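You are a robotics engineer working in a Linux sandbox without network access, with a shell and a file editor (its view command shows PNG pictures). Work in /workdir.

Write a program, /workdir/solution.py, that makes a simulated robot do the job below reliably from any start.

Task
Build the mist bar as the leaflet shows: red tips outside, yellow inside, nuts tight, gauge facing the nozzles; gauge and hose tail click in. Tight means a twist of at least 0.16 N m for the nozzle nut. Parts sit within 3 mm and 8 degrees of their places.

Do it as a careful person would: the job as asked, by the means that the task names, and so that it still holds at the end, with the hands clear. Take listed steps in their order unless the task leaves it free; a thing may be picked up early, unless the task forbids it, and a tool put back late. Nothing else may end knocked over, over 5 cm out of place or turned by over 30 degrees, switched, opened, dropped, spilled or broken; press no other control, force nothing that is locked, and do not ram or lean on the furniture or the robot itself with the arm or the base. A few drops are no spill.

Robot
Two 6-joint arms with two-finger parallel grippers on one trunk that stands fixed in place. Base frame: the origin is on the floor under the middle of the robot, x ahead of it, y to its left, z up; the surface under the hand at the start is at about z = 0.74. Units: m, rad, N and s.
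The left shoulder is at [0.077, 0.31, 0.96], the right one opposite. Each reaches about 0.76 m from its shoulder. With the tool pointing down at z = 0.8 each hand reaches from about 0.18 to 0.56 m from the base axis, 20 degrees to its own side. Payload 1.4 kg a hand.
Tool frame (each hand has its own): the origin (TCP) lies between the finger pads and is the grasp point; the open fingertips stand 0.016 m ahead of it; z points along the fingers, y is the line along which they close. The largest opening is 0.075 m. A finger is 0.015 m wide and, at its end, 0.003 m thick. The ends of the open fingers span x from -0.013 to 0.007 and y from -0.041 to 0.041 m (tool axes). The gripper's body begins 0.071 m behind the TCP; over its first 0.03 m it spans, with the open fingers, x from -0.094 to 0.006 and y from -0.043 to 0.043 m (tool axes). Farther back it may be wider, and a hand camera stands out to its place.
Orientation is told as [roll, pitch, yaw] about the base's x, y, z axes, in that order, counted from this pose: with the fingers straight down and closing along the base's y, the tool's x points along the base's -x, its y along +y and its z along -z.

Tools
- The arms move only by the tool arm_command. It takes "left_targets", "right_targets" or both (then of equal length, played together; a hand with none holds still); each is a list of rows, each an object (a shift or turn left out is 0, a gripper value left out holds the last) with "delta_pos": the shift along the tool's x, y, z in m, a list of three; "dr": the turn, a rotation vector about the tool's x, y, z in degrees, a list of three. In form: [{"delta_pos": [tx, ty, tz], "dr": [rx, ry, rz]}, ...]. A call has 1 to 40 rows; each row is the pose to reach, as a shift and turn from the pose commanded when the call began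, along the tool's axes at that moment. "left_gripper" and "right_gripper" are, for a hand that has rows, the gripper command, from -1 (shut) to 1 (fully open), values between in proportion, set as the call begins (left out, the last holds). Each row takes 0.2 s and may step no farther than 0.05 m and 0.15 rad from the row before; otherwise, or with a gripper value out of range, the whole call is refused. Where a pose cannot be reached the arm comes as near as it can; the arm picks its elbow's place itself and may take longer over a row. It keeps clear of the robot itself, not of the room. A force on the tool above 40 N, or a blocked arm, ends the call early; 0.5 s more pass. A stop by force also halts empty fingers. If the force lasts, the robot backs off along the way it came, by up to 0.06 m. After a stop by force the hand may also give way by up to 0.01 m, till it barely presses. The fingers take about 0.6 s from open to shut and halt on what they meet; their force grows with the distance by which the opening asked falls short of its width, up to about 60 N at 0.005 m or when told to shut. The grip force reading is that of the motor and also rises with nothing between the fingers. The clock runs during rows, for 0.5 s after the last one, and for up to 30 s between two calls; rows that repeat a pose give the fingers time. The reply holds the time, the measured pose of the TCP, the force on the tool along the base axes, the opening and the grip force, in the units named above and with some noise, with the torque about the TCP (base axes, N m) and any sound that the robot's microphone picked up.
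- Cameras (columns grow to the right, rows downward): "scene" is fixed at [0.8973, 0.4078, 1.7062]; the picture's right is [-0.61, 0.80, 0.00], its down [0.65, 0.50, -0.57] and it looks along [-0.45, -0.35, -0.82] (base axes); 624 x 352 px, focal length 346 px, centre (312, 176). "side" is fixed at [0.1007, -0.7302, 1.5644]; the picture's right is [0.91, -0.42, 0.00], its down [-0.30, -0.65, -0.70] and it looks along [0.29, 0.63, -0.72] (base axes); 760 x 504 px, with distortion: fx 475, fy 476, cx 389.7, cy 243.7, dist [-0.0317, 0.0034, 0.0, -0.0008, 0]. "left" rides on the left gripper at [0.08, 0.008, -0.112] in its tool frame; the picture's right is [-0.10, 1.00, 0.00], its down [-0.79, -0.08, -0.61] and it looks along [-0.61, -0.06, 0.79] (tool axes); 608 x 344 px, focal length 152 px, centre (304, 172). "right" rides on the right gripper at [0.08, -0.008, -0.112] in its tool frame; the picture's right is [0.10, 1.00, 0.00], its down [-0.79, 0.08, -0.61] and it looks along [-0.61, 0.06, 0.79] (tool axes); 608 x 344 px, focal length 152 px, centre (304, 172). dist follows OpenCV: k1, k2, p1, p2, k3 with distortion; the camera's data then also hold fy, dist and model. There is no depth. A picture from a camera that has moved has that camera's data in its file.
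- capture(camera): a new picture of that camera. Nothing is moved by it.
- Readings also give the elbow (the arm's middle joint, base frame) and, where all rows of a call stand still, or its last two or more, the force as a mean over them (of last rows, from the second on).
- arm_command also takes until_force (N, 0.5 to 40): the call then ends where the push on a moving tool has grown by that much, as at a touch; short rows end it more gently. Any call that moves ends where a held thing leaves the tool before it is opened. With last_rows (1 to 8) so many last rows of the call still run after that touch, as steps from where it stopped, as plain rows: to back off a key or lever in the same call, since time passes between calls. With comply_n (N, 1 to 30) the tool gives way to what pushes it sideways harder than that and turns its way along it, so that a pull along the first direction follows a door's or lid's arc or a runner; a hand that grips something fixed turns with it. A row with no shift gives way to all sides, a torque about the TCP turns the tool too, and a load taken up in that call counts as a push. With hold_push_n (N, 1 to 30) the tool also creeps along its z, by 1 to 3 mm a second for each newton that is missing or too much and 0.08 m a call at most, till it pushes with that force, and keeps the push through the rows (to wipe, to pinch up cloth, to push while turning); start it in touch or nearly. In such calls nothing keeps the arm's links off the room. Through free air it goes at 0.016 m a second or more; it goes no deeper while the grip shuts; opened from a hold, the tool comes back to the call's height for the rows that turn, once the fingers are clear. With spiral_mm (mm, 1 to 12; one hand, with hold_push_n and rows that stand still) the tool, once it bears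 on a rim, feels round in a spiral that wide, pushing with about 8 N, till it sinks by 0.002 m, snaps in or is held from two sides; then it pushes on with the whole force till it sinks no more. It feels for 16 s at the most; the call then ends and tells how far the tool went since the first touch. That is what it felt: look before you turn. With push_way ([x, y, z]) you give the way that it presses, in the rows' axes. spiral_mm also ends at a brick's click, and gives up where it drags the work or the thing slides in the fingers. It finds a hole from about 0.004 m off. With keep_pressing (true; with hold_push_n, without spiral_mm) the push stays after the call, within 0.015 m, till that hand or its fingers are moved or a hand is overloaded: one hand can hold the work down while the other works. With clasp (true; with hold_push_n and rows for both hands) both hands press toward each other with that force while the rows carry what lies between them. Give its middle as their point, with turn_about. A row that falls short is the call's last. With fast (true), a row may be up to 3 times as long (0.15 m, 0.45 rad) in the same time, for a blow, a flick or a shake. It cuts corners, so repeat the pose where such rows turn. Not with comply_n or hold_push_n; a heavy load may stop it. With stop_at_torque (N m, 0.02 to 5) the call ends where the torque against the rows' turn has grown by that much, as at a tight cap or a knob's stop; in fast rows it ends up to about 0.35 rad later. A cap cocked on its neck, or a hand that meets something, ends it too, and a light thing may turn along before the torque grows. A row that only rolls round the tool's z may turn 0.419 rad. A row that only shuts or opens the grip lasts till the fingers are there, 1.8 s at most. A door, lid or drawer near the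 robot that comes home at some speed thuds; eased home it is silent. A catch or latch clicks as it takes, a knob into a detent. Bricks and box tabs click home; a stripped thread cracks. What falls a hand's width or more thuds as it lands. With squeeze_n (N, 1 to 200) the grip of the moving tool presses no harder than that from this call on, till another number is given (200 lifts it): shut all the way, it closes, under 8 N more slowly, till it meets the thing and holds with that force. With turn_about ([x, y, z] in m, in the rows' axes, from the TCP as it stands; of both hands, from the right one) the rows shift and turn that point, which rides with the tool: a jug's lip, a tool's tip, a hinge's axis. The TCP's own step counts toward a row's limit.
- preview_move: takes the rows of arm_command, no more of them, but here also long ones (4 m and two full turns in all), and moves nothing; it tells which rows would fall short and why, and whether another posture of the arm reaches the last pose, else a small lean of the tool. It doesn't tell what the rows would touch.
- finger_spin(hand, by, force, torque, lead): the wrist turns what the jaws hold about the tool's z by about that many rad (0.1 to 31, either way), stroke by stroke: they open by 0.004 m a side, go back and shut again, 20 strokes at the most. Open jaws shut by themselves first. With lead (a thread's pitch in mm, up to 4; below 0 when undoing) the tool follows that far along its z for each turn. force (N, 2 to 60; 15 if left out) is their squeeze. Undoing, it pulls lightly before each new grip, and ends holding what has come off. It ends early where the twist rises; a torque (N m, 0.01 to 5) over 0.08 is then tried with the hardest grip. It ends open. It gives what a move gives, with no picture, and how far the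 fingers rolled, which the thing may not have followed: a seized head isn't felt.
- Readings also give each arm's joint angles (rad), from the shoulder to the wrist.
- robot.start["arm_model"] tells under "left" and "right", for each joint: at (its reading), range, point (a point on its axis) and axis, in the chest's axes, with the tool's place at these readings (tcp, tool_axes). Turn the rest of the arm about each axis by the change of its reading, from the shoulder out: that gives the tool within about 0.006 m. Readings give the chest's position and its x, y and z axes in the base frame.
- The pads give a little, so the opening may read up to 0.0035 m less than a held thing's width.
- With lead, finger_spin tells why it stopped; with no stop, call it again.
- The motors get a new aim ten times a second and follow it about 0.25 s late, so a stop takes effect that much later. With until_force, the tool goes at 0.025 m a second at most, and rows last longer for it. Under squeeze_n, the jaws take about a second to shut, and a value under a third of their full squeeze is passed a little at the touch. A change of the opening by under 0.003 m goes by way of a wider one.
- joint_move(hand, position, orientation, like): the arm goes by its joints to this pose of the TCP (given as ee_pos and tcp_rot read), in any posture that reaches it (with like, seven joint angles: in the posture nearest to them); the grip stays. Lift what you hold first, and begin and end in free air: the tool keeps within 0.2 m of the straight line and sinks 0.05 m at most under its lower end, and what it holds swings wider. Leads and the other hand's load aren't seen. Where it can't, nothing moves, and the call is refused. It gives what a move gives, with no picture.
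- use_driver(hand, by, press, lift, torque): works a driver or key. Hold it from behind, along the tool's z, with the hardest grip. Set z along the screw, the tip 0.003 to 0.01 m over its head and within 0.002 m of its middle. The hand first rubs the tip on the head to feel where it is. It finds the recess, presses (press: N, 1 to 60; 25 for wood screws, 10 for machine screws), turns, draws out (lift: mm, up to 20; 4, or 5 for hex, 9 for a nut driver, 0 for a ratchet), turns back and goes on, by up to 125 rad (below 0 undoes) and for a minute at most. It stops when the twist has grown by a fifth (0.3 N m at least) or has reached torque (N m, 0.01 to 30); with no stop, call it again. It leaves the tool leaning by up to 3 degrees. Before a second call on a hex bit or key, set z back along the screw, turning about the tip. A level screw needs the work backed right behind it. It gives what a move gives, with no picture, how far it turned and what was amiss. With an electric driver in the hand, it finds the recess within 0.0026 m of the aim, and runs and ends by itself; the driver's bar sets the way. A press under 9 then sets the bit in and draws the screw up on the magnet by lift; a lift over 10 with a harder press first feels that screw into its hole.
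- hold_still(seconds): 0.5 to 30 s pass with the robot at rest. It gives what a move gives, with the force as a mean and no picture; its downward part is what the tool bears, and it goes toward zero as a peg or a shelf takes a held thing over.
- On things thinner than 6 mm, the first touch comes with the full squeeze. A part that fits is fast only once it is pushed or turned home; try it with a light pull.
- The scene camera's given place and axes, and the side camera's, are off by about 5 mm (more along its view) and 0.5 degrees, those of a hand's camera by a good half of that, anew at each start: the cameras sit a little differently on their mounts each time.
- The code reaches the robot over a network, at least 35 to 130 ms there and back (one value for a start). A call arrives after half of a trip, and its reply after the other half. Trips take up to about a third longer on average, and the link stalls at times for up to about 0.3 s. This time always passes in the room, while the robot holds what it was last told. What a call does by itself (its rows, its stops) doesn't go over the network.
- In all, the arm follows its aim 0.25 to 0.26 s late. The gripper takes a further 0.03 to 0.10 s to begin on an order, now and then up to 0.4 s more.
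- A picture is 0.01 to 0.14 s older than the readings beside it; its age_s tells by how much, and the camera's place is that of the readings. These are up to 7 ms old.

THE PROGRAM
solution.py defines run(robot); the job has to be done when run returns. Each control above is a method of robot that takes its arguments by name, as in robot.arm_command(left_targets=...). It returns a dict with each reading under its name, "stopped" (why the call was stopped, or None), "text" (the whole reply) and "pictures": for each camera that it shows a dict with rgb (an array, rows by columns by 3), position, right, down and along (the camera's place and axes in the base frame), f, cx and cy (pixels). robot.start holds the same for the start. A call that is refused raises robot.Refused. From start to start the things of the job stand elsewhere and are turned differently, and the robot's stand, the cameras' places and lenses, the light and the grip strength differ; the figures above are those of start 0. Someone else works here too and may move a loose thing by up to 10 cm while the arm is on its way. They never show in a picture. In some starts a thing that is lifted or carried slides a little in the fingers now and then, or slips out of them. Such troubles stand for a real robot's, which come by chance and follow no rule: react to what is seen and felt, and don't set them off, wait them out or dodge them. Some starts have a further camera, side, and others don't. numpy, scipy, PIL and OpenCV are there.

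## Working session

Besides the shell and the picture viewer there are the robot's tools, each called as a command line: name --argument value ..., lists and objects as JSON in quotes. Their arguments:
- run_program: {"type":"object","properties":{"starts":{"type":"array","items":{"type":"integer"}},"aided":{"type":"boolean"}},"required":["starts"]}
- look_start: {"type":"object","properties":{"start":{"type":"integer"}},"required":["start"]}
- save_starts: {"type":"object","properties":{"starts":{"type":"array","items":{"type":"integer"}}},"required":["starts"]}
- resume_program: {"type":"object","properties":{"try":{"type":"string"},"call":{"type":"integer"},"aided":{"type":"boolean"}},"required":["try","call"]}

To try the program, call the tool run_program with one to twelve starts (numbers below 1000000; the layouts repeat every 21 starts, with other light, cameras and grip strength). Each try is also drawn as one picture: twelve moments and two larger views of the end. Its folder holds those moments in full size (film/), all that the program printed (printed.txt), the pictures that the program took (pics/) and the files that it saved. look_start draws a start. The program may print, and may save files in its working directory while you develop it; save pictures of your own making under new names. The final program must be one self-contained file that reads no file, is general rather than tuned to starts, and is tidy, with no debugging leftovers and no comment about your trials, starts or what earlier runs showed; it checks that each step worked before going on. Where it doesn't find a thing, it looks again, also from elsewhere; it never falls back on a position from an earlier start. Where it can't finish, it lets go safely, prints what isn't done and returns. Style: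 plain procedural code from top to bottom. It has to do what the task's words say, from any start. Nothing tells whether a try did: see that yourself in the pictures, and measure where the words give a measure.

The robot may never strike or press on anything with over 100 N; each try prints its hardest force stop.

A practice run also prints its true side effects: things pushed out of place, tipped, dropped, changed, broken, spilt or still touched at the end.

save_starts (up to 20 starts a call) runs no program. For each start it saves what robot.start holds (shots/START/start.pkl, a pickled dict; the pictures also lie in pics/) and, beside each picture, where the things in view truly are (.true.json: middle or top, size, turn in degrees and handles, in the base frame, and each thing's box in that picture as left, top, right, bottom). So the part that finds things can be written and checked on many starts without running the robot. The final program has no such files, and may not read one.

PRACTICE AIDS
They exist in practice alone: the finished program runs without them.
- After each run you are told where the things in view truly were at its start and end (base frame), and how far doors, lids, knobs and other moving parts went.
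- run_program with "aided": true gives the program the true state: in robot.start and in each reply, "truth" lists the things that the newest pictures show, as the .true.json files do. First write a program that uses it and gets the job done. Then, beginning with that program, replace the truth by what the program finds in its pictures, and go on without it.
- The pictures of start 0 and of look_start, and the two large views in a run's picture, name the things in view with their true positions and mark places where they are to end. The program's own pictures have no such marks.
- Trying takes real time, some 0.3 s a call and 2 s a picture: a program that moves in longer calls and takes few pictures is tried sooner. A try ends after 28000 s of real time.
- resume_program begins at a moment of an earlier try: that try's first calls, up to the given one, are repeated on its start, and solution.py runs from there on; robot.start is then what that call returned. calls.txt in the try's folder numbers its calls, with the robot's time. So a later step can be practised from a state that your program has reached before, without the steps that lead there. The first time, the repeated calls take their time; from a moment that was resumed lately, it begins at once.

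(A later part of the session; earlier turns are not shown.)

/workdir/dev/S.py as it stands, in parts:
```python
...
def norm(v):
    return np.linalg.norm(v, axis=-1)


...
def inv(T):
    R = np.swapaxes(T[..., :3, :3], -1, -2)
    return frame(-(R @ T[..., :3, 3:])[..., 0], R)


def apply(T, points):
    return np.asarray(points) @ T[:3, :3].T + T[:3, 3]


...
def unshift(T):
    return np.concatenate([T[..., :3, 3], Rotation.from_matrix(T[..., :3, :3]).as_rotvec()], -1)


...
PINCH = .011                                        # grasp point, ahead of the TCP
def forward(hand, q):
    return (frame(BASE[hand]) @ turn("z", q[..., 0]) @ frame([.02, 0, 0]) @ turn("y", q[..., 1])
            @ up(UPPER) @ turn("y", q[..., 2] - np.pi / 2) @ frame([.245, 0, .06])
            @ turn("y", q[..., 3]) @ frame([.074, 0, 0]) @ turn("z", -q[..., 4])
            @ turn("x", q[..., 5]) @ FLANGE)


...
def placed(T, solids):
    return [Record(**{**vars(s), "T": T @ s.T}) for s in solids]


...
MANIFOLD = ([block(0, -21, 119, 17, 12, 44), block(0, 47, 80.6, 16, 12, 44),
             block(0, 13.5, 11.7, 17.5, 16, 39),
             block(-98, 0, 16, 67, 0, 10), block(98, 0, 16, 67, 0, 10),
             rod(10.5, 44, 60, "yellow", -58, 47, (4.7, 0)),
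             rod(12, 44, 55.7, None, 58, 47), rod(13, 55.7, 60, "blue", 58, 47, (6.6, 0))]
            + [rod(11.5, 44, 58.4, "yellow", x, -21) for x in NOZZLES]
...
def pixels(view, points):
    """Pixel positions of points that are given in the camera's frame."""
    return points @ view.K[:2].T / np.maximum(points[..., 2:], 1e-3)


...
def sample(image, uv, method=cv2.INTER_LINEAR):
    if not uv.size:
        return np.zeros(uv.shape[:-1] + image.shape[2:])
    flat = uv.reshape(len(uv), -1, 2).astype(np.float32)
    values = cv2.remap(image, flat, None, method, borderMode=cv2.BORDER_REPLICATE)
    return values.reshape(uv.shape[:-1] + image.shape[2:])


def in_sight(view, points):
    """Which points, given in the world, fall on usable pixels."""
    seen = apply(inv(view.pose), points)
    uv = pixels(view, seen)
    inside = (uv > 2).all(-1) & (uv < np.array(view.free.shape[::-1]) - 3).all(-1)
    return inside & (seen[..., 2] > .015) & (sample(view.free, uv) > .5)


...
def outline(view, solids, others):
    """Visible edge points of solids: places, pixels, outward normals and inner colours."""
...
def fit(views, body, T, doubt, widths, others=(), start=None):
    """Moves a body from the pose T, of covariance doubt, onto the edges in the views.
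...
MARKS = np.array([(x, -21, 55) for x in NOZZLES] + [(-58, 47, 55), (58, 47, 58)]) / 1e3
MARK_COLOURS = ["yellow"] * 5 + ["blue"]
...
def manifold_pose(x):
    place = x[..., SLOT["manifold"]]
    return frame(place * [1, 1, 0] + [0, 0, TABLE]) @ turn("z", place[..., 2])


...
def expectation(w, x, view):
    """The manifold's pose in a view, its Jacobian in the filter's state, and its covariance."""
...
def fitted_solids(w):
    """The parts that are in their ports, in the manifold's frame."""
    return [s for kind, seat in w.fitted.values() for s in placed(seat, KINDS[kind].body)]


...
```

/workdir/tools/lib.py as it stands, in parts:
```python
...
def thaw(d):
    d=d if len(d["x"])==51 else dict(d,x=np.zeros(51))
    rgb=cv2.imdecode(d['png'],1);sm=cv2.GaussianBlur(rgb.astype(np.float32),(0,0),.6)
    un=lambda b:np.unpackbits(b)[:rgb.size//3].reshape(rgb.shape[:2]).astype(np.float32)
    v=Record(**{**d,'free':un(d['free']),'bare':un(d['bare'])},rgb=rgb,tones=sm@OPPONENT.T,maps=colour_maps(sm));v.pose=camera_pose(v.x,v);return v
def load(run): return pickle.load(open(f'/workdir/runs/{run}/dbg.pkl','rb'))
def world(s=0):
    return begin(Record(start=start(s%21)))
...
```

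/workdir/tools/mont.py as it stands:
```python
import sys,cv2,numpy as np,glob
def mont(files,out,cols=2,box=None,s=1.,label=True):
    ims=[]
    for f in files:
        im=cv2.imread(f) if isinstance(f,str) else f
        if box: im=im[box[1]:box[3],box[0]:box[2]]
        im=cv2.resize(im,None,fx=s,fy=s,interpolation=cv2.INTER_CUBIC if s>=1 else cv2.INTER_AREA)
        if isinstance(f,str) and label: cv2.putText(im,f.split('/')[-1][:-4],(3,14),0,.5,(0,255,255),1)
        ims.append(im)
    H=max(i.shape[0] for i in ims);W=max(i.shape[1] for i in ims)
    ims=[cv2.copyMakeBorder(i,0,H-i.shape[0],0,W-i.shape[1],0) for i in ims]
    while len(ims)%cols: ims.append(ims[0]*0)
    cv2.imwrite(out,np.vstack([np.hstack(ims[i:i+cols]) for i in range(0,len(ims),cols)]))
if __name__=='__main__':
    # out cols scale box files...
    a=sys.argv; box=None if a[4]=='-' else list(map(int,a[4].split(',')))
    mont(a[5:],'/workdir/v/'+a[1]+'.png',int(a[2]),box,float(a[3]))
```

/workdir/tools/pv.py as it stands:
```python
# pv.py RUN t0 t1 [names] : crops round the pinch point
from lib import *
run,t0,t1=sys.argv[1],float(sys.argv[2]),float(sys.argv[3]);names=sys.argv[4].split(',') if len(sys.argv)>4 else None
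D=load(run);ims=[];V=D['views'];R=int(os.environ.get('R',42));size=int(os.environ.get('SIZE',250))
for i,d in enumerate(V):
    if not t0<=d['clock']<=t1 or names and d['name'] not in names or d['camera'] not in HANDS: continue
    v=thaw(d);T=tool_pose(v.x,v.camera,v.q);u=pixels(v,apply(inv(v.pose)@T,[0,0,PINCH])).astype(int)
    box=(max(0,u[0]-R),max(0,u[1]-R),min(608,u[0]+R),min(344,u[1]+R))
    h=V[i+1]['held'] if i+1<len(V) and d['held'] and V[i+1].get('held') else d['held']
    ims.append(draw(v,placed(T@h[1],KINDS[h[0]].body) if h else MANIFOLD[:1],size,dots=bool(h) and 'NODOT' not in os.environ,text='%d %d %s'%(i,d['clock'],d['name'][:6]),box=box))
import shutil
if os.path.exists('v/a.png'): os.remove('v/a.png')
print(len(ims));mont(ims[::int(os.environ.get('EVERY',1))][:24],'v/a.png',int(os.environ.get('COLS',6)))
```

```bash
cd /workdir && W=120 tools/g 018_start5 1752 1990 "." " cal |dial|refine|twist|held|nudge|bring" | head -70
```

```text
1752 seated? 0.53 0.89 [-0.2 -1. 0.8 21.2 -7.4 -0.1] TRUE [0.2 -0.6 -0.] tilt 0 yaw 72.0
1752 STEP 13 gauge call 827
1752 route gauge left tilt 5 cost 0.2 7.8 slant 0.0 VIA [0.38 0.074 0.74] 0
1768 locate gauge 1.53 0.67 0.86 0 err [-0.6 1.5 1.7] tilt 0 yaw -144.0
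1768 route gauge left tilt 35 cost 0.2 0.5 slant 0.0 
1772 take 0 [0.2 -1.9 -39.] err [-0.3 0.6 1.] tilt 0 yaw -144.0
1776 take 1 [1. -1. -0.7] err [0.4 0.1 0.6] tilt 0 yaw -144.0
1788 gap 0.0509 0.5 [-0. 0.7 57.7]
1789 gap 0.049 54.9 [0. 1.3 58.1]
1797 dip aim [-0. -0. 17.] foot [-3.6 0.4 25.8] TRUE [0.7 -4.4 24.5] tilt 0 yaw -99.0
1805 push 2 [-0.3 -0.2 -0.3] 
1807 push 3.5 [-0.3 0.6 -0.6] 
1807 foot 0 [-3.1 0.9 13.9] in 0.02 TRUE [0.7 -4.4 13.5] tilt 0 yaw -99.0
1808 dip aim [0.1 -0. 17.] foot [-7.9 0.3 16.5] TRUE [0.7 -8.9 15.5] tilt 2 yaw -99.0
1822 push 2 [-0.3 0.6 -0.7] 
1823 push 3.5 [-0.1 0.9 0.3] 
1823 foot 1 [2. -0.3 14.] in 0.01 TRUE [1. -2.9 13.5] tilt 1 yaw -99.0
1825 dip aim [-0.1 0. 17.] foot [-2.9 1.6 15.8] TRUE [-0.4 -8.1 14.5] tilt 2 yaw -99.0
1835 push 2 [-0.4 0.3 -0.5] 
1836 push 3.5 [-0.3 -0.2 -0.] 
1836 foot 2 [-2.5 1.5 13.9] in 0.01 TRUE [-0.4 -8.1 14.5] tilt 2 yaw -99.0
1838 dip aim [-0.1 0. 17.] foot [-7.5 2.9 19.3] TRUE [-0.9 -12.2 17.5] tilt 3 yaw -99.0
1851 push 2 [-0.4 -0.1 -0.7] 
1853 push 3.5 [0.2 1. -0.7] 
1853 foot 3 [-2.9 0.3 13.7] in 0.01 TRUE [0.5 -7. 14.5] tilt 2 yaw -99.0
1854 dip aim [-0. 0. 17.] foot [-7.3 1.1 15.6] TRUE [0.1 -12. 14.5] tilt 3 yaw -99.0
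1860 push 2 [-0.3 -0.3 -0.5] 
1862 push 3.5 [-0.3 0.4 -0.4] 
1862 foot 4 [-2. 0.7 14.] in 0.01 TRUE [0.5 -7. 14.5] tilt 2 yaw -99.0
1864 dip aim [0.1 -0. 17.] foot [-6.1 2.1 17.4] TRUE [-0. -11. 16.5] tilt 3 yaw -99.0
1871 push 2 [-0.3 -0. -0.4] 
1872 push 3.5 [-0.5 -0.1 -0.4] 
1872 foot 5 [-6.7 1.3 15.5] in 0.00 TRUE [0.6 -6.8 14.5] tilt 3 yaw -99.0
1875 TIGHT way left 0.0014 -0.0006
1877 dip aim [0.1 -0. 17.] foot [-1.9 1.7 14.8] TRUE [-3.3 -8.3 14.5] tilt 1 yaw -98.0
1888 push 2 [-0.3 0.5 -0.5] 
1890 push 3.5 [-0.3 0.5 -0.3] 
1890 foot 6 [-4.2 1.8 13.9] in 0.00 TRUE [-1.2 -9.1 14.5] tilt 1 yaw -98.0
1892 dip aim [0. -0.1 17.] foot [-8.9 3.2 15.5] TRUE [-2.5 -14.3 14.5] tilt 2 yaw -98.0
1905 push 2 [-0.5 0.1 -0.5] 
1907 push 3.5 [0. 1. -0.1] 
1907 foot 7 [-3.4 1.2 13.8] in 0.01 TRUE [-1.3 -8.1 14.5] tilt 1 yaw -98.0
1909 dip aim [0. -0.1 17.] foot [-5.4 2.2 22.3] TRUE [-2.8 -12.3 20.5] tilt 2 yaw -98.0
1916 push 2 [-0.5 0.1 -1.] 
1917 push 3.5 [-0.4 0.3 -0.5] 
1917 foot 8 [-3.9 1.4 13.8] in 0.01 TRUE [-1.2 -9.1 14.5] tilt 1 yaw -98.0
1919 dip aim [0. -0.1 17.] foot [-7.8 3.6 18.3] TRUE [-2.7 -13.3 16.5] tilt 2 yaw -98.0
1928 push 2 [-0.5 0. -0.5] 
1929 push 3.5 [0. 0.4 0.] 
1929 foot 9 [-2.8 1.6 13.8] in 0.01 TRUE [-1.3 -8.1 14.5] tilt 1 yaw -98.0
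1931 dip aim [0. -0.1 17.] foot [-6.8 3.5 17.2] TRUE [-1.8 -12.2 16.5] tilt 2 yaw -98.0
1945 push 2 [-1.4 0.4 -2.2] 
1947 push 3.5 [-0.1 1.6 -0.5] 
1947 foot 10 [-3.4 1. 13.8] in 0.00 TRUE [-0.3 -7.9 14.5] tilt 1 yaw -98.0
1948 dip aim [0. -0.1 17.] foot [-8.5 1.2 17.3] TRUE [-1.7 -13.2 15.5] tilt 2 yaw -98.0
1962 push 2 [-0.2 -0.1 -0.5] 
1964 push 3.5 [-0.1 0.7 0.] 
1964 foot 11 [-2.7 0.8 13.9] in 0.00 TRUE [-0.3 -7.9 14.5] tilt 1 yaw -98.0
1979 lower -3.0 -0.2
1980 lower -5.0 -0.3
1985 set down err [2.4 -1. -0.5] tilt 0 yaw -136.0
1985 STEP 13 gauge call 997
1985 route gauge left tilt 35 cost 0.0 0.3 slant 0.0 
```

```bash
cd /workdir && W=170 tools/g 018_start5 1789 1870 "held|nudge|cal" xxx | head -50; R=90 SIZE=380 COLS=4 python tools/pv.py 018_start5 1789 1840 regard
```

```text
1791 cal left 0.40 215 [0.3 -0.2 -0.2 -0.7 -1. 0.7] chi 0
1791 held 0.69 0.69 0.83 [-0.6 0.1 0.4 2.6] [-0.6 0. 1.4 9.6] 0.049 err [1.1 0.8 0.1] tilt 1 yaw -144.0
1797 cal left none
1797 held 0.54 0.54 0.74 [-0.3 0.1 0.1 6.] [-0.4 0.1 0.7 15.5] 0.049 err [1.1 0. 1.3] tilt 0 yaw -99.0
1802 nudge 4 [0.4 -0.4 -0.4] [-2.4 -1.5 -1.1]
1807 cal left none
1807 held 0.49 0.50 0.72 [-0.5 -0. -0. 4.6] [-0.5 -0. 0.3 16.4] 0.049 err [1.7 0.6 0.4] tilt 0 yaw -99.0
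1808 cal left 0.33 482 [-0.6 4. -2.7 95.8 -25. 0.8] chi 1129
1808 held 0.49 0.50 0.71 [-0.4 0.1 0.1 5.4] [-0.4 0.1 0.6 20.1] 0.049 err [6.4 -1.4 1.1] tilt 2 yaw -99.0
1819 nudge 8 [-0.9 0.9 -2.4] [-1.5 -0. 1.8]
1823 cal left none
1823 held 0.46 0.47 0.73 [-0.5 -0.2 -0.1 2.7] [-0.5 -0.1 -0.2 11.7] 0.049 err [5.4 -0.2 0.5] tilt 1 yaw -99.0
1825 cal left none
1825 held 0.46 0.46 0.71 [-0.5 0.1 0.2 5.1] [-0.5 0. 0.8 16.9] 0.049 err [6.2 -0.5 1.3] tilt 2 yaw -99.0
1832 nudge 5 [0.5 -0.1 -0.1] [0.8 1.4 -3.9]
1836 cal left none
1836 held 0.44 0.42 0.71 [-0.6 0.1 0.2 1.6] [-0.6 0.1 1. -20.1] 0.049 err [6.4 -0.6 -0.6] tilt 2 yaw -99.0
1838 cal left none
1838 held 0.46 0.46 0.72 [-0.5 0.1 0.2 5.4] [-0.5 0.1 0.8 18.1] 0.049 err [6.2 -0.2 1.7] tilt 3 yaw -99.0
1848 nudge 8 [1.5 0.7 1.7] [2. -3.7 -2.5]
1853 cal left none
1853 held 0.44 0.45 0.72 [-0.4 0.1 0.1 6.] [-0.4 0.1 0.8 20.2] 0.049 err [5.5 -0.7 -0.8] tilt 2 yaw -99.0
1854 cal left none
1854 held 0.48 0.49 0.74 [-0.5 0.2 0.1 6.3] [-0.5 0.2 0.5 21.7] 0.049 err [6.7 -1.1 1.] tilt 3 yaw -99.0
1857 nudge 2 [-0. -0.3 -0.1] [-2.2 -0.5 -2.7]
1862 cal left none
1862 held 0.45 0.46 0.71 [-0.6 0. 0.3 1.3] [-0.6 -0. 0.8 19.] 0.049 err [6.2 -0.4 -0.6] tilt 2 yaw -99.0
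1864 cal left none
1864 held 0.47 0.48 0.73 [-0.5 0.1 0.2 2.8] [-0.5 0.1 0.7 8.6] 0.049 err [6.9 -0.1 0.9] tilt 3 yaw -99.0
1868 nudge 3 [0.5 -0.3 0.4] [-2.2 0.6 -2.9]
8
```

View /workdir/v/a.png

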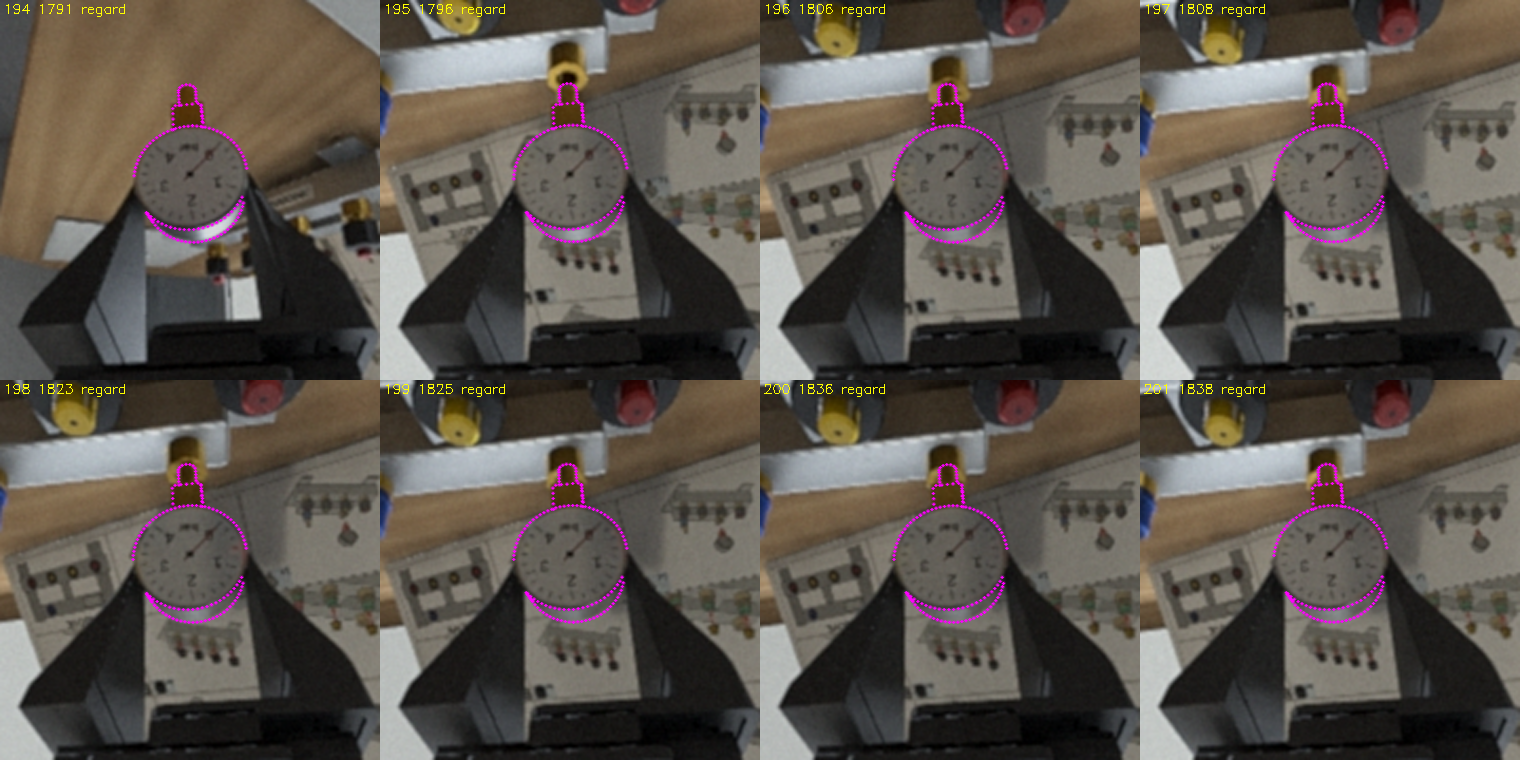

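```bash
cd /workdir && cat > tools/r2.py <<'E'
from lib import *
run=sys.argv[1];D=load(run);ims=[]
for i in map(int,sys.argv[2:]):
    v=thaw(D['views'][i]);w=world();w.x=v.x.copy();w.P=v.P.astype(float);w.fitted=v.fitted
    T=manifold_pose(w.x);doubt=expectation(w,w.x,v)[2]
    f=fit([v],MANIFOLD,T,doubt,(3,2,1.2,.7),placed(T,fitted_solids(w)))
    marks=apply(f.T,MARKS);uv=pixels(v,apply(inv(v.pose),marks))
    print(i,f.score,f.count,unshift(inv(T)@f.T)*1e3,[round(float(sample(cv2.dilate(v.maps[c],np.ones((7,7))),u[None])[0]),1) for c,u in zip(MARK_COLOURS,uv)],in_sight(v,marks))
    p,uv,n,c=outline(v,placed(f.T,MANIFOLD),placed(T,fitted_solids(w)))
    im=cv2.resize(v.rgb[:,:,::-1],None,fx=2.5,fy=2.5,interpolation=cv2.INTER_CUBIC)
    for u in uv: cv2.circle(im,tuple(((u+.5)*2.5).astype(int).tolist()),1,(255,0,255),-1)
    ims.append(im[:int(os.environ.get('H',500))])
mont(ims,'v/a.png',1)
E
rm -f v/a.png; python tools/r2.py 018_start5 195 197; grep " cal " runs/018_start*/out.txt | awk '{s=$5; if(s=="none")n[$1]++; else {t[$1]++; if ($NF>60) c[$1]++; if(s<.4) l[$1]++}} END{for(k in t)print k,t[k],"none",n[k],"chi",c[k],"low",l[k]}' | head -0; for s in 5 8 9 15 16; do grep " cal " runs/018_start$s/out.txt | awk -v S=$s '{s=$4; if(s=="none")n++; else {t++; if ($NF>60) c++; if(s<.4) l++}} END{print S,t,"none",n,"chi",c,"low",l}'; done
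```

```text
195 0.5285047968042699 455 [0.2684 0.5744 0.8957 5.1682 1.9626 0.7338] [0.0, 0.0, 0.0, 0.8, 1.0, 1.0] [ True  True  True  True  True  True]
197 0.4864939009336566 480 [-0.4772  1.1952  1.2245  4.7111  1.1389 -0.6407] [0.0, 0.0, 0.0, 1.0, 1.0, 1.0] [ True  True  True  True False  True]
5 193 none 69 chi 5 low 28
8 131 none 76 chi 9 low 1
9 128 none 94 chi 1 low 5
15 193 none 47 chi 2 low 3
16 73 none 66 chi 3 low 2
```

View /workdir/v/a.png

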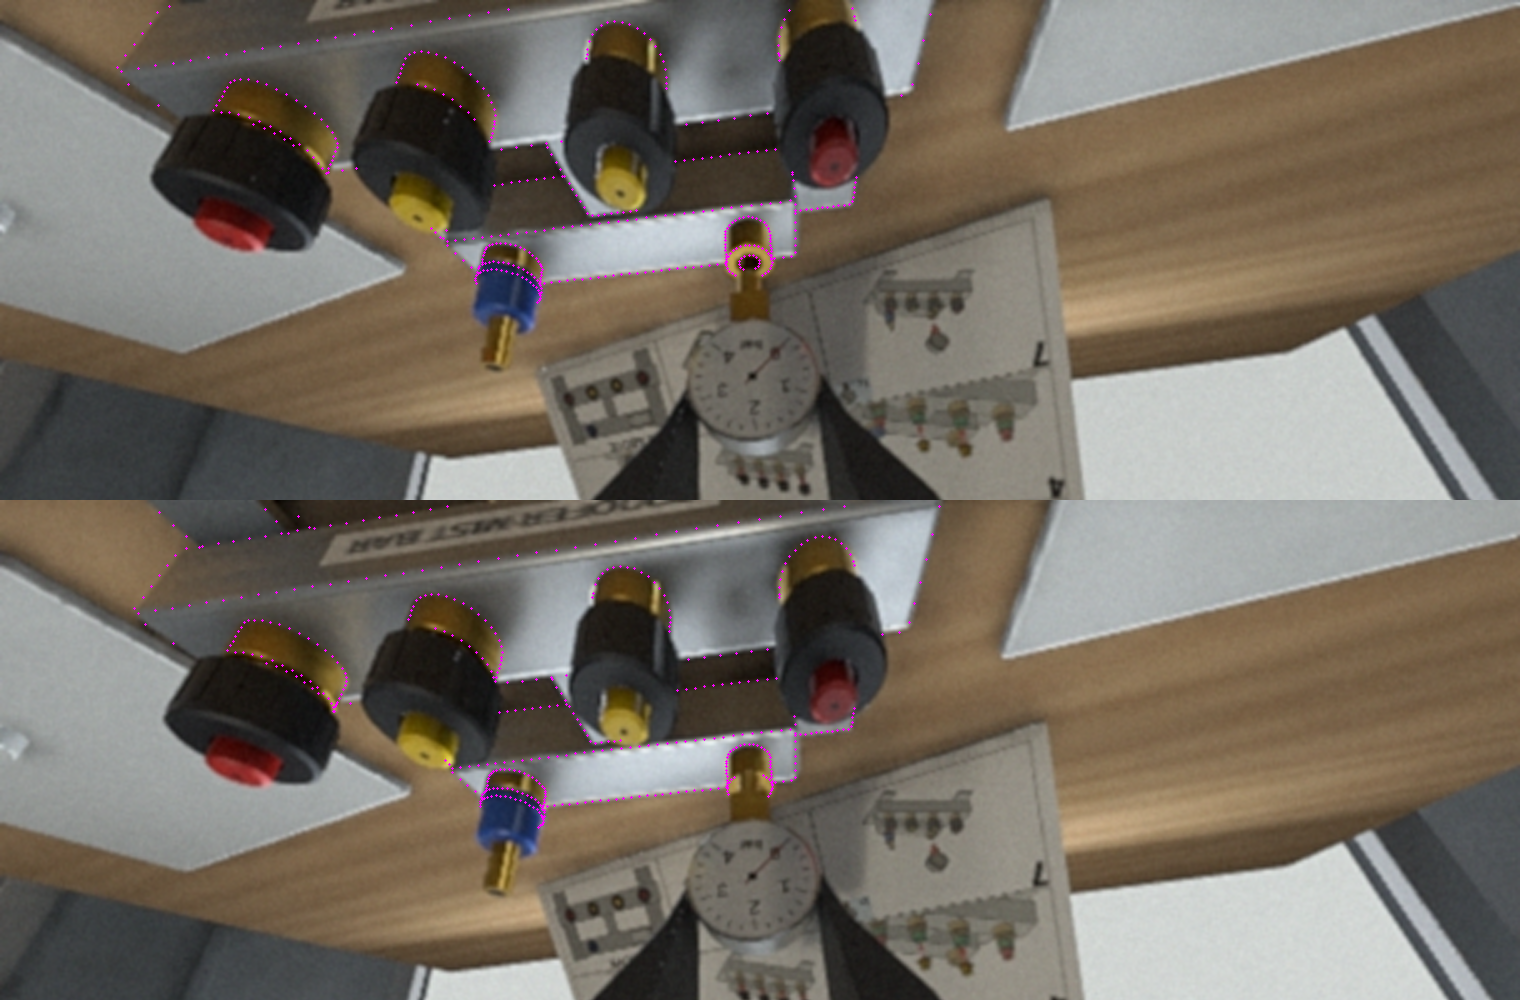

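```bash
cd /workdir && for s in 5 8 9 15 16; do echo == $s; grep " cal " runs/018_start$s/out.txt | awk '$4!="none" && $NF>50' | sed 's/  */ /g'; done; tools/g 018_start9 1301 1620 "." " cal |dial|refine|held|bring|push" | head -60; grep "out of reach" runs/018_start9/out.txt
```

```text
== 5
 12 cal left 0.54 454 [ 6449. -3919.2 -0.2 -37.5 1.5 -2917.7] chi 1579
1561 cal right 0.39 690 [ -1.5 -5.4 -0.1 -17.5 5.3 -14.4] chi 63
1574 cal right 0.49 659 [ -0.1 -1.2 -1.2 -2.6 -1.8 -26.6] chi 66
1808 cal left 0.33 482 [ -0.6 4. -2.7 95.8 -25. 0.8] chi 1129
1872 cal left 0.33 480 [ 0.2 7.1 -4. 83.8 -19.9 -6.3] chi 815
== 8
 15 cal left 0.56 557 [ 6405.5 -3821.3 -19.7 -29.7 -65.3 2574.8] chi 3916
 48 cal right 0.57 512 [ 5.4 -11.4 18.8 -16.9 72.7 -4.9] chi 132
 164 cal left 0.52 710 [-22.7 0.1 -1.9 -3.9 -9.1 -24.1] chi 79
 351 cal right 0.54 698 [16.8 2.9 7.5 -7.6 11.5 2.3] chi 69
 879 cal left 0.47 787 [-22.6 -1.8 0.5 0.8 -0.3 -8.2] chi 79
 971 cal right 0.54 518 [23.9 3.3 4.7 -5.7 0.3 10.2] chi 122
1074 cal left 0.47 706 [-22.1 -3.1 0.8 0.3 -1.1 -12.4] chi 77
1183 cal right 0.54 543 [24.5 4. 4.8 -6.8 2.3 9.7] chi 128
1418 cal left 0.55 573 [-21.5 -3.4 -0.7 3.3 -10. -16.4] chi 118
== 9
 18 cal left 0.52 542 [ 6123.2 -3815.2 -1.8 7.2 2.2 239.8] chi 1305
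== 15
 14 cal left 0.62 535 [ 6384.4 -3922.9 -7.5 -5. 18.3 -2833.8] chi 1499
1405 cal right 0.51 642 [-1.8 7.1 2.5 6.4 3.7 -0.3] chi 51
1807 cal right 0.40 551 [ 0.8 -1. 3.3 30.1 11.5 13.7] chi 117
== 16
 15 cal left 0.54 616 [ 6247.6 -3896.1 0.4 34.4 17.4 256.8] chi 1827
 129 cal right 0.56 973 [ 2.1 -6.7 5.2 8.6 4.7 -2. ] chi 98
 134 cal right 0.48 808 [ -3.8 7.4 0.1 -15.9 -2.6 18.5] chi 80
1301 seated? 0.55 0.89 [0.2 -0.8 -0. -16.7 -23.1 0.1] TRUE [0. 0.4 -0.] tilt 0 yaw 60.0
1301 STEP 11 nut call 591
1301 route nut right tilt 5 cost 0.2 0.4 slant 0.0 
1313 locate nut 1.44 0.56 0.87 1 err [-0.9 -1.4 0.3] tilt 0 yaw -160.0
1313 route nut left tilt 30 cost 0.2 0.3 slant 0.0 
1333 ! left None {'left hand out of reach, approached as far as the arm can': "row 11 (row 11: the arm would meet the robot's body; short by 0.02 m an
1333 locate nut 1.22 0.42 0.80 1 err [-0.5 -0.2 1.2] tilt 0 yaw -160.0
1333 route nut left tilt 30 cost 0.1 0.3 slant 0.0 
1333 anchor left True [0. 0. 0. 0. 0. 0.]
1340 take 0 [0.8 2.4 -31.] err [-0.3 -0.1 0.5] tilt 0 yaw -160.0
1343 take 1 [0.8 3.4 -11.2] err [1.2 -0. 0.2] tilt 0 yaw -160.0
1346 take 2 [0.5 3.7 -10.9] err [1.5 0.1 -0.1] tilt 0 yaw -160.0
1348 take 3 [0.7 2.3 -9.2] err [1. -0.3 -0.1] tilt 0 yaw -160.0
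1348 nudge 0 [0.6 2.4 -9.3] [-2. -2. -2.]
1348 gap 0.0435 0.1 [0.7 -2. 23.3]
1348 gap 0.0435 0.1 [0.7 -2. 23.3]
1352 NOT TAKEN False
1352 STEP 11 nut call 611
1352 route nut right tilt 5 cost 0.2 0.4 slant 0.0 
1354 anchor left False [0. 0.3 -0.9 0.4 1. 1.7]
1374 locate nut 1.45 0.56 0.88 1 err [-1.4 -1.3 0.4] tilt 0 yaw -160.0
1374 route nut right tilt 5 cost 0.2 0.4 slant 0.0 
1380 take 0 [0.4 0.1 -22.5] err [-2.2 -1.4 0.3] tilt 0 yaw -160.0
1383 take 1 [1.1 -0.1 -0.7] err [-1.9 -0.4 0.6] tilt 0 yaw -160.0
1386 nudge 2 [-0.2 0.3 0.5] [-2.7 -0.5 -2.]
1388 gap 0.0282 9.9 [0.3 -0.1 13.5]
1390 gap 0.0276 44.0 [0.1 -0. 13.6]
1396 dip aim [-0. 0. 22.] foot [1.4 1.1 27.4] TRUE [1.2 -1.9 27.] tilt 0 yaw -117.0
1402 nudge 4 [-0.1 -0.3 -0.7] [-2.7 -2.4 -2.8]
1408 foot 0 [-0.4 1. 5.5] in 0.96 TRUE [-0.9 -1. 5.] tilt 0 yaw -116.0
1419 seated? 0.65 0.86 [1. 1.1 1.2 23.3 -4.5 -0.1] TRUE [-0.8 -0.8 -0.] tilt 0 yaw -116.0
1419 stroke right 21 20
1433 stroke right 21 20
1448 stroke right 21 20
1465 twist 0 0.06 0.027 [-0.4, -0.9, -0.1] 
1465 turned 139 False
1478 twist 0 0.06 0.0273 [-0.7, 0.1, -0.3] 
1478 turned 279 False
1492 twist 0 0.05 0.0276 [-4.2, -4.3, 0.7] 
1492 turned 419 False
1505 twist 0 0.06 0.0279 [-4.7, -3.7, 0.7] 
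1505 turned 558 False
1511 stroke right 21 20
1525 stroke right 21 20
1539 stroke right 21 20
1554 stroke right 21 20
1568 stroke right 21 20
1582 stroke right 21 20
1596 stroke right 21 20
1611 STEP 11 nut call 701
1611 stroke right 21 20
1333    ! left None {'left hand out of reach, approached as far as the arm can': "row 11 (row 11: the arm would meet the robot's body; short by 0.02 m and 0.017 rad)"} [0.1, -0.8, -0.6]
```

```bash
cd /workdir && tools/g 018_start8 0 185 "." "none" | cut -c1-130; W=130 tools/g 018_start8 185 1440 "STEP|NOT|GONE|LOST|SLID|REFUSED|!|TIGHT|route|set down|parts" | head -70
```

```text
 1 anchor left False [-0.2 0.2 -0.2 -0. 0. -0.2]
 5 anchor right False [0. 0. 0. 0. 0. 0.]
 10 STEP 0 strainer call 4
 15 cal left 0.56 557 [6405.5 -3821.3 -19.7 -29.7 -65.3 2574.8] chi 3916
 19 cal left 0.62 275 [1.3 3.9 1.3 10.5 -6.4 -2.7] chi 1
 22 cal left 0.52 290 [-1. 2.2 1.1 3.4 3.1 5.9] chi 1
 25 cal left 0.56 793 [4.8 2.1 2.2 7.3 -7.6 -1.2] chi 3
 28 cal left 0.59 772 [0.6 1.1 1.3 1.5 -1.1 -0.7] chi 1
 32 cal left 0.57 531 [-0.1 0.9 -0.7 -3.4 -0.8 0.9] chi 1
 36 fingers left 0.95 [-0.7 0.9]
 45 cal right 0.35 618 [-23.8 -6. -5.6 21.2 -15.5 43.8] chi 5
 48 cal right 0.57 512 [5.4 -11.4 18.8 -16.9 72.7 -4.9] chi 132
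 55 cal right 0.62 682 [-4. -5.8 -7.5 -6.5 19.1 12.] chi 15
 58 cal right 0.61 841 [-3.5 0.5 6.6 0.8 22.7 3.] chi 21
 65 fingers right 0.98 [-0.6 0.3]
 68 cal scene 0.70 599 [-24.3 -3.1 -3.8 -0.3 -10.6 1.2] chi 10
 68 cal side 0.56 707 [-0.8 -7.5 1.5 -6. -4.4 -8.3] chi 2
 68 furniture 1 2 13
 68 parts 14 h1.4@0.466,0.182/2 n1.7@0.375,-0.075/0 s1.6@0.526,0.240/0 s1.5@0.543,-0.071/0 s1.4@0.509,0.228/0 n1.4@0.346,0.138/0 y
 105 cal right 0.56 887 [1. 8. 0.1 19.6 9.1 -3.4] chi 16
 113 cal right 0.57 712 [-2.1 -0.5 2. 11.8 15.4 14.5] chi 17
 117 cal right 0.52 945 [-6.4 0.2 4.6 -11.5 10.2 -2.7] chi 32
 124 cal right 0.55 800 [0. 1. -0.2 3.9 9.9 0.9] chi 10
 132 cal right 0.55 783 [1. -0.9 1.1 -2.6 2.5 4.3] chi 3
 137 cal right 0.62 786 [0.6 -0.3 -1.1 -1.1 3.4 -3.3] chi 6
 142 cal right 0.60 692 [-1.1 -0.1 0.8 3.7 5.5 5.9] chi 4
 164 cal left 0.52 710 [-22.7 0.1 -1.9 -3.9 -9.1 -24.1] chi 79
 168 cal left 0.56 988 [0.7 -1.6 1.7 4.8 -2.1 4.7] chi 4
 176 cal left 0.48 767 [3.2 0.4 0.2 1.7 -1.3 2.7] chi 2
 181 cal left 0.59 1013 [0. 0.4 0.4 1.7 0.4 3.3] chi 1
 192 parts 14 h1.4@0.447,0.160/1 s1.6@0.527,0.240/0 s1.6@0.542,-0.072/0 s1.5@0.557,-0.057/0 n1.5@0.344,0.136/0 n1.5@0.375,-0.074/0
 192 STEP 0 strainer call 69
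 192 route strainer left tilt 20 cost 0.2 0.3 slant 0.0 
 232 route strainer left tilt 20 cost 0.2 0.3 slant 0.0 
 291 STEP 1 strainer call 113
 291 route strainer left tilt 20 cost 0.0 0.1 slant 0.0 
 306 GONE strainer [0.508 0.222 0.7674]
 379 parts 13 h1.4@0.450,0.167/0 s1.6@0.545,-0.071/0 n1.5@0.375,-0.075/0 y1.4@0.596,0.194/0 s1.4@0.809,0.475/1 s1.4@0.560,0.132/0 
 379 STEP 1 strainer call 155
 379 route strainer left tilt 68 cost 15.7 25.1 slant 0.65 VIA [0.217 0.039 0.746] 83
 419 route strainer left tilt 66 cost 13.6 23.0 slant 0.65 VIA [0.217 0.039 0.746] 83
 484 set down err [13.7 24.3 0.4] tilt 83 yaw -97.0
 484 STEP 1 strainer call 183
 484 route strainer left tilt 15 cost 0.6 8.1 slant 0.0 VIA [0.496 0.25 0.74] 0
 500 route strainer left tilt 15 cost 0.6 8.1 slant 0.0 VIA [0.496 0.25 0.74] 0
 542 set down err [16.2 15.8 0.5] tilt 0 yaw 176.0
 542 STEP 1 strainer call 209
 542 route strainer right tilt 56 cost 1.0 4.0 slant 0.0 
 561 route strainer right tilt 56 cost 0.9 3.9 slant 0.0 
 587 TIGHT way right -0.005 -0.007
 715 STEP 2 strainer call 336
 715 route strainer right tilt 58 cost 2.8 4.4 slant 0.0 
 725 route strainer right tilt 68 cost 0.9 3.6 slant 0.0 
 783 STEP 3 strainer call 376
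 783 route strainer right tilt 20 cost 0.1 0.2 slant 0.0 
 793 route strainer right tilt 20 cost 0.1 0.2 slant 0.0 
 834 STEP 4 red tip call 406
 834 route red tip left tilt 48 cost 3.5 4.9 slant 0.0 
 851 route red tip left tilt 44 cost 2.3 3.5 slant 0.0 
 873 held 0.36 0.49 0.82 [-3.3 -0. 0.1 -2.5] [-3. -0.1 0.5 -164.5] 0.0105 SLID err [21.3 14.4 2.7] tilt 0 yaw -50.0
 896 ! left None {'heard': 'thud'} [-1.1, 1.1, -0.3]
 914 NOT SEATED
 998 parts 10 h1.4@0.449,0.165/0 n1.7@0.360,-0.091/0 n1.7@0.374,-0.075/0 n1.5@0.344,0.136/0 n1.5@0.500,-0.117/0 y1.5@0.596,0.194/0
 998 STEP 4 red tip call 490
 998 route red tip left tilt 56 cost 12.5 14.6 slant -0.5 
1038 route red tip left tilt 56 cost 7.2 9.3 slant -0.2 
1115 ! left stopped in row 6 (left hand): the held thing left the tool; the commanded pose is now the measured one {'heard': 'thud
1117 ! left None {'heard': 'thud'} [-0.7, -0.4, -1.1]
1139 NOT SEATED
1210 parts 10 h1.4@0.449,0.165/0 n1.7@0.360,-0.091/0 n1.5@0.374,-0.075/0 n1.5@0.345,0.136/0 n1.5@0.500,-0.116/0 y1.5@0.596,0.195/0
1210 STEP 4 red tip call 591
1210 route red tip left tilt 80 cost 9.0 18.0 slant 0.0 
1252 route red tip left tilt 80 cost 9.5 18.5 slant 0.0 
1252 TIGHT way left -0.002 -0.004
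1288 NOT TAKEN False
1288 STEP 4 red tip call 613
1288 route red tip right tilt 100 cost 6.2 17.6 slant 0.0 VIA [0.272 -0.05 0.758] 103
1288 TIGHT way left -0.0001 -0.0021
1324 route red tip right tilt 100 cost 4.7 15.8 slant 0.0 VIA [0.272 -0.05 0.758] 103
1360 TIGHT way right -0.0001 -0.0021
1375 set down err [-5.2 -0.3 -0.3] tilt 103 yaw 143.0
1375 STEP 4 red tip call 637
1375 route red tip right tilt 100 cost 2.2 14.6 slant 0.0 VIA [0.224 -0.126 0.758] 103
1403 GONE red tip [0.3388 0.091 0.7485]
```

```bash
cd /workdir && W=170 tools/g 018_start16 560 940 "." " cal |dial|push|refine" | head -70
```

```text
 565 nudge 4 [-0.2 -0.2 -0.7] [0.1 -2. 1.]
 567 gap 0.0112 6.4 [0.2 0.1 16.7]
 569 gap 0.0106 45.7 [0.2 0.2 17.8]
 570 held 0.46 0.45 0.71 [0.1 0.2 0. -1.5] [0.2 0.2 0. -68.5] 0.0106 err [0.5 -1. 2.5] tilt 1 yaw 30.0
 570 bring cost 0.4
 575 held 0.49 0.49 0.61 [-0.2 -0.1 0. -0.4] [-0.2 -0.1 0. -12.9] 0.0106 err [-0.6 -1.2 1.6] tilt 1 yaw -1.0
 575 dip aim [0.1 -0. 7.] foot [-1.4 1.9 12.3] TRUE [2.4 0.5 11.] tilt 1 yaw -1.0
 577 nudge 1 [-0.1 0. -0.6] [-2. -2. -2.]
 582 held 0.46 0.46 0.60 [-0.4 0.1 0. -0.2] [-0.5 0. 0.1 -23.8] 0.0106 err [-1.4 -0.7 0.2] tilt 1 yaw -2.0
 582 foot 0 [-1.5 0.5 1.3] in 0.74 TRUE [1.4 0.4 -0.] tilt 1 yaw -2.0
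 593 seated? 0.53 0.80 [0.6 -0.2 0.5 -48.8 -7.1 -0.1] TRUE [1.4 0.3 -0.] tilt 0 yaw -1.0
 593 STEP 5 red tip call 275
 593 route red tip left tilt 30 cost 0.0 0.3 slant 0.0 
 610 locate red tip 1.23 0.51 0.73 0 err [-0.9 -0.2 0.9] tilt 0 yaw 103.0
 610 route red tip left tilt 30 cost 0.0 0.3 slant 0.0 
 615 take 0 [1.1 -0.1 -18.5] err [-0.9 0.5 1.2] tilt 0 yaw 103.0
 618 take 1 [0.9 -0.5 -2.3] err [-0.8 0.9 1.2] tilt 0 yaw 103.0
 625 nudge 5 [-0.1 -0.2 -0.6] [-1.2 -5.7 -3.2]
 627 gap 0.0108 33.4 [0. -0. 16.6]
 629 gap 0.0104 50.3 [-0. 0. 16.5]
 630 held 0.53 0.52 0.56 [0.2 0.1 -0. 0.3] [0.3 0.1 0. 12.7] 0.0104 err [-1.1 0.9 2.1] tilt 1 yaw 103.0
 630 bring cost 0.4
 635 held 0.48 0.47 0.74 [0.6 -0.1 0.1 -1.5] [0.8 -0. 0.2 -82.6] 0.0104 err [-1.4 -0.6 0.9] tilt 0 yaw 87.0
 635 dip aim [0.1 -0.1 7.] foot [0.3 1.6 10.8] TRUE [1.4 -1.4 10.] tilt 0 yaw 87.0
 644 nudge 6 [0.4 -0.2 0.7] [0.8 -4.7 0.9]
 648 held 0.41 0.41 0.72 [0.6 -0. 0. -1.7] [1.1 -0.1 -0.1 -130.8] 0.0104 err [-1.2 -0.2 0.1] tilt 1 yaw 87.0
 648 foot 0 [-1.7 -0. 0.4] in 0.91 TRUE [0.4 0.6 -0.] tilt 1 yaw 87.0
 659 seated? 0.51 0.78 [-0.9 0.8 0.2 14.6 13.1 0.1] TRUE [-0.6 0.6 -0.] tilt 0 yaw 87.0
 659 STEP 6 yellow tip call 311
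 659 route yellow tip left tilt 58 cost 13.1 14.7 slant 0.65 
 668 locate yellow tip 1.29 0.51 0.78 1 err [1. -0.4 0.7] tilt 0 yaw 23.0
 668 route yellow tip left tilt 56 cost 13.3 14.7 slant 0.65 
 674 take 0 [-2.7 1.1 -31.5] err [0.1 -0.5 1.1] tilt 0 yaw 23.0
 677 take 1 [2.5 -1.6 1.6] err [0.8 0.1 1.] tilt 0 yaw 23.0
 682 ! left stopped in row 2 (left hand): the force on the tool passed its limit at 40 N (the readings are from after the stop); the commanded pose is now the measured on
 682 nudge 3 [-3.6 2.5 -7.2] [-3.5 -8. -4.3]
 682 gap 0.0264 0.0 [1.4 -1.8 23.1]
 682 gap 0.0264 0.0 [1.4 -1.8 23.1]
 685 NOT TAKEN False
 685 STEP 6 yellow tip call 324
 685 route yellow tip left tilt 58 cost 13.5 15.1 slant 0.5 
 687 anchor left False [-0.3 -15.5 32.9 -18.8 0.8 1.2]
 695 locate yellow tip 1.10 0.40 0.78 34 err [-0.1 -0.4 2.3] tilt 42 yaw 33.0
 699 locate yellow tip 1.15 0.43 0.80 41 err [1. -0.5 2.3] tilt 42 yaw 33.0
 699 route yellow tip left tilt 100 cost 22.5 34.9 slant -0.9 VIA [0.348 0.082 0.75] 103
 715 take 0 [-1.5 0.3 -29.2] err [-0.1 0.3 2.6] tilt 42 yaw 33.0
 718 take 1 [-2.8 1.5 -13.4] err [-2.6 1.3 2.1] tilt 59 yaw 49.0
 721 take 2 [-5.2 -0. -13.4] err [-4.2 1.8 2.1] tilt 66 yaw 62.0
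 724 take 3 [-3.1 1.7 -13.] err [-2.2 0.8 2.8] tilt 65 yaw 62.0
 735 nudge 8 [-6.3 2. -12.7] [8.5 8.5 -2.1]
 735 gap 0.0264 0.1 [2.8 3.8 20.]
 735 gap 0.0264 0.1 [2.8 3.8 20.]
 738 NOT TAKEN False
 738 STEP 6 yellow tip call 349
 738 route yellow tip right tilt 25 cost 0.1 0.2 slant 0.0 
 758 locate yellow tip 1.45 0.60 0.85 0 err [1.3 0.2 1.4] tilt 0 yaw -76.0
 758 route yellow tip right tilt 25 cost 0.1 0.2 slant 0.0 
 763 take 0 [-0.7 0.7 -16.6] err [0.3 0.7 1.] tilt 0 yaw -76.0
 766 take 1 [0. -0.5 -0.1] err [-1.3 1.8 1.3] tilt 0 yaw -76.0
 766 nudge 0 [0.1 -0.5 -0.1] [-2. -2. -2.]
 768 gap 0.0108 16.5 [0.2 0.4 16.1]
 770 gap 0.0104 43.8 [0.2 0.3 16.1]
 772 held 0.54 0.52 0.80 [0.9 -0.1 0. -1.8] [1. -0.1 0. -51.6] 0.0104 err [1.3 0.8 2.3] tilt 1 yaw -77.0
 772 bring cost 0.5
 777 held 0.55 0.56 0.79 [0.9 -0.1 0.1 -0.8] [1. -0.2 0.2 -63.2] 0.0104 err [0.9 -0.6 0.8] tilt 0 yaw -115.0
 777 dip aim [-0. -0. 7.] foot [-2.2 -0. 9.5] TRUE [0.4 2.4 9.] tilt 0 yaw -115.0
 786 nudge 6 [-0.7 0.1 -0.8] [4.7 -1.5 -0.8]
 791 held 0.56 0.57 0.79 [0.8 -0.1 0. -0.8] [0.9 -0.1 0.2 -86.] 0.0104 err [0. 0. -0.8] tilt 1 yaw -116.0
 791 foot 0 [-1.3 -0.7 0.2] in 0.92 TRUE [-0.6 1.4 -0.] tilt 1 yaw -116.0
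 802 seated? 0.58 0.78 [-0.9 0.1 0.4 -51.6 27.7 1.1] TRUE [-0.6 1.4 -0.] tilt 0 yaw -116.0
```

```bash
cd /workdir && cat > tools/jumps.py <<'E'
from lib import *
for run in sys.argv[1:]:
    D=load(run);known={};
    first=[]
    for v in D['views']:
        for t in v['truth']:
            k=t['name'];c=np.array(t['centre'])
            if c[2]>.795 and 'manif' not in k: continue
            L=known.setdefault(k,[])
            if all(norm(c-p)>.004 for p in L):
                L.append(c)
                if v['clock']>80 and not v.get('held'): print(run,round(v['clock']),v['name'],k,c,t['tilt'])
E
python tools/jumps.py 018_start{5,8,9,15,16} 015_start{1,3,14,15}
```

```text
018_start5 1561 is_seated mist bar manifold [0.577 0.084 0.775] 0
018_start5 1988 look_from_best pressure gauge [0.444 0.035 0.78 ] 0
018_start8 496 look_from_best nozzle strainer [0.219 0.011 0.747] 83
018_start8 558 look_from_best nozzle strainer [0.482 0.238 0.755] 0
018_start8 898 is_seated red spray tip [0.341 0.094 0.748] 103
018_start8 1122 is_seated red spray tip [ 0.292 -0.382  0.008] 103
018_start8 1394 look_from_best red spray tip [ 0.284 -0.037  0.756] 103
018_start15 610 look_from_best nozzle strainer [ 0.47  -0.263  0.763] 0
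018_start15 1943 look_from_best pressure gauge [0.432 0.    0.78 ] 0
018_start16 691 look_from_best yellow spray tip [0.765 0.128 0.749] 42
018_start16 721 take yellow spray tip [0.77  0.126 0.75 ] 66
018_start16 753 look_from_best yellow spray tip [0.775 0.126 0.748] 103
015_start1 956 look_from_best yellow spray tip [0.375 0.343 0.748] 103
015_start1 1139 survey yellow spray tip [0.19  0.388 0.008] 103
015_start3 2112 look_from_best yellow spray tip [0.362 0.29  0.748] 103
015_start14 445 look_from_best red spray tip [ 0.494 -0.011  0.749] 0
015_start14 983 look_from_best yellow spray tip [ 0.429 -0.065  0.749] 0
015_start14 1502 tighten mist bar manifold [ 0.623 -0.006  0.775] 0
015_start14 1633 tighten mist bar manifold [ 0.611 -0.013  0.775] 0
015_start14 1852 tighten mist bar manifold [ 0.615 -0.014  0.775] 0
015_start14 2230 look_from_best pressure gauge [0.424 0.077 0.78 ] 0
```

```bash
cd /workdir && cat > tools/calls.py <<'E'
from lib import *
D=load(sys.argv[1]);t0,t1=map(float,sys.argv[2:4])
for c in D['calls']:
    if t0<=c['clock']<=t1: print('%.1f'%c['clock'],c['hand'][0],c['q'].round(3),((c['aim']-c['q'])*1e3).round(0),c['F'],(apply(forward(c['hand'],c['q']),[0,0,PINCH])*1e3).round(1),c['gap'])
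E
python tools/calls.py 018_start16 670 690 | sed 's/  */ /g'; R=60 python tools/pv.py 018_start16 660 740; ls runs/018_start16/film
```

```text
673.6 l [-0.228 1.48 0.451 0.251 0.247 0.831] [ -3. 25. -20. 1. -3. -7.] [-0.6, 1.3, 0.0] [762.8 124.5 783.9] 0.0264
677.1 l [-0.224 1.595 0.319 0.306 0.254 0.835] [ 1. 45. -37. 24. 1. 4.] [-3.7, 0.3, 2.7] [758.1 127.4 750.1] 0.0264
678.9 l [-0.225 1.6 0.3 0.283 0.258 0.835] [ 0. 11. 15. 1. 3. -2.] [-2.7, 0.3, 1.5] [764.4 124.5 759.5] 0.0264
680.3 l [-0.225 1.612 0.337 0.291 0.257 0.833] [ -1. 10. -42. 16. -6. 1.] [3.1, -0.3, -1.9] [753.4 127.4 733.9] 0.0264
682.0 l [-0.227 1.604 0.294 0.284 0.257 0.833] [ 1. -16. 38. -4. -2. -1.] [-1.1, -0.1, 0.0] [764.4 123.3 759.4] 0.0264
683.5 l [-0.226 1.627 0.265 0.302 0.258 0.834] [ -2. -17. 23. -15. -3. -1.] [0.3, 0.0, -1.8] [762.3 124.3 752.7] 0.0264
685.1 l [-0.225 1.526 0.386 0.29 0.257 0.835] [ -2. -11. 5. 11. -2. -2.] [-2.2, 0.2, -0.4] [760.9 125.3 772.6] 0.0264
11
00_0s.png
01_25s.png
02_53s.png
03_117s.png
04_153s.png
05_232s.png
06_299s.png
07_370s.png
08_455s.png
09_600s.png
10_753s.png
11_935s.png
```

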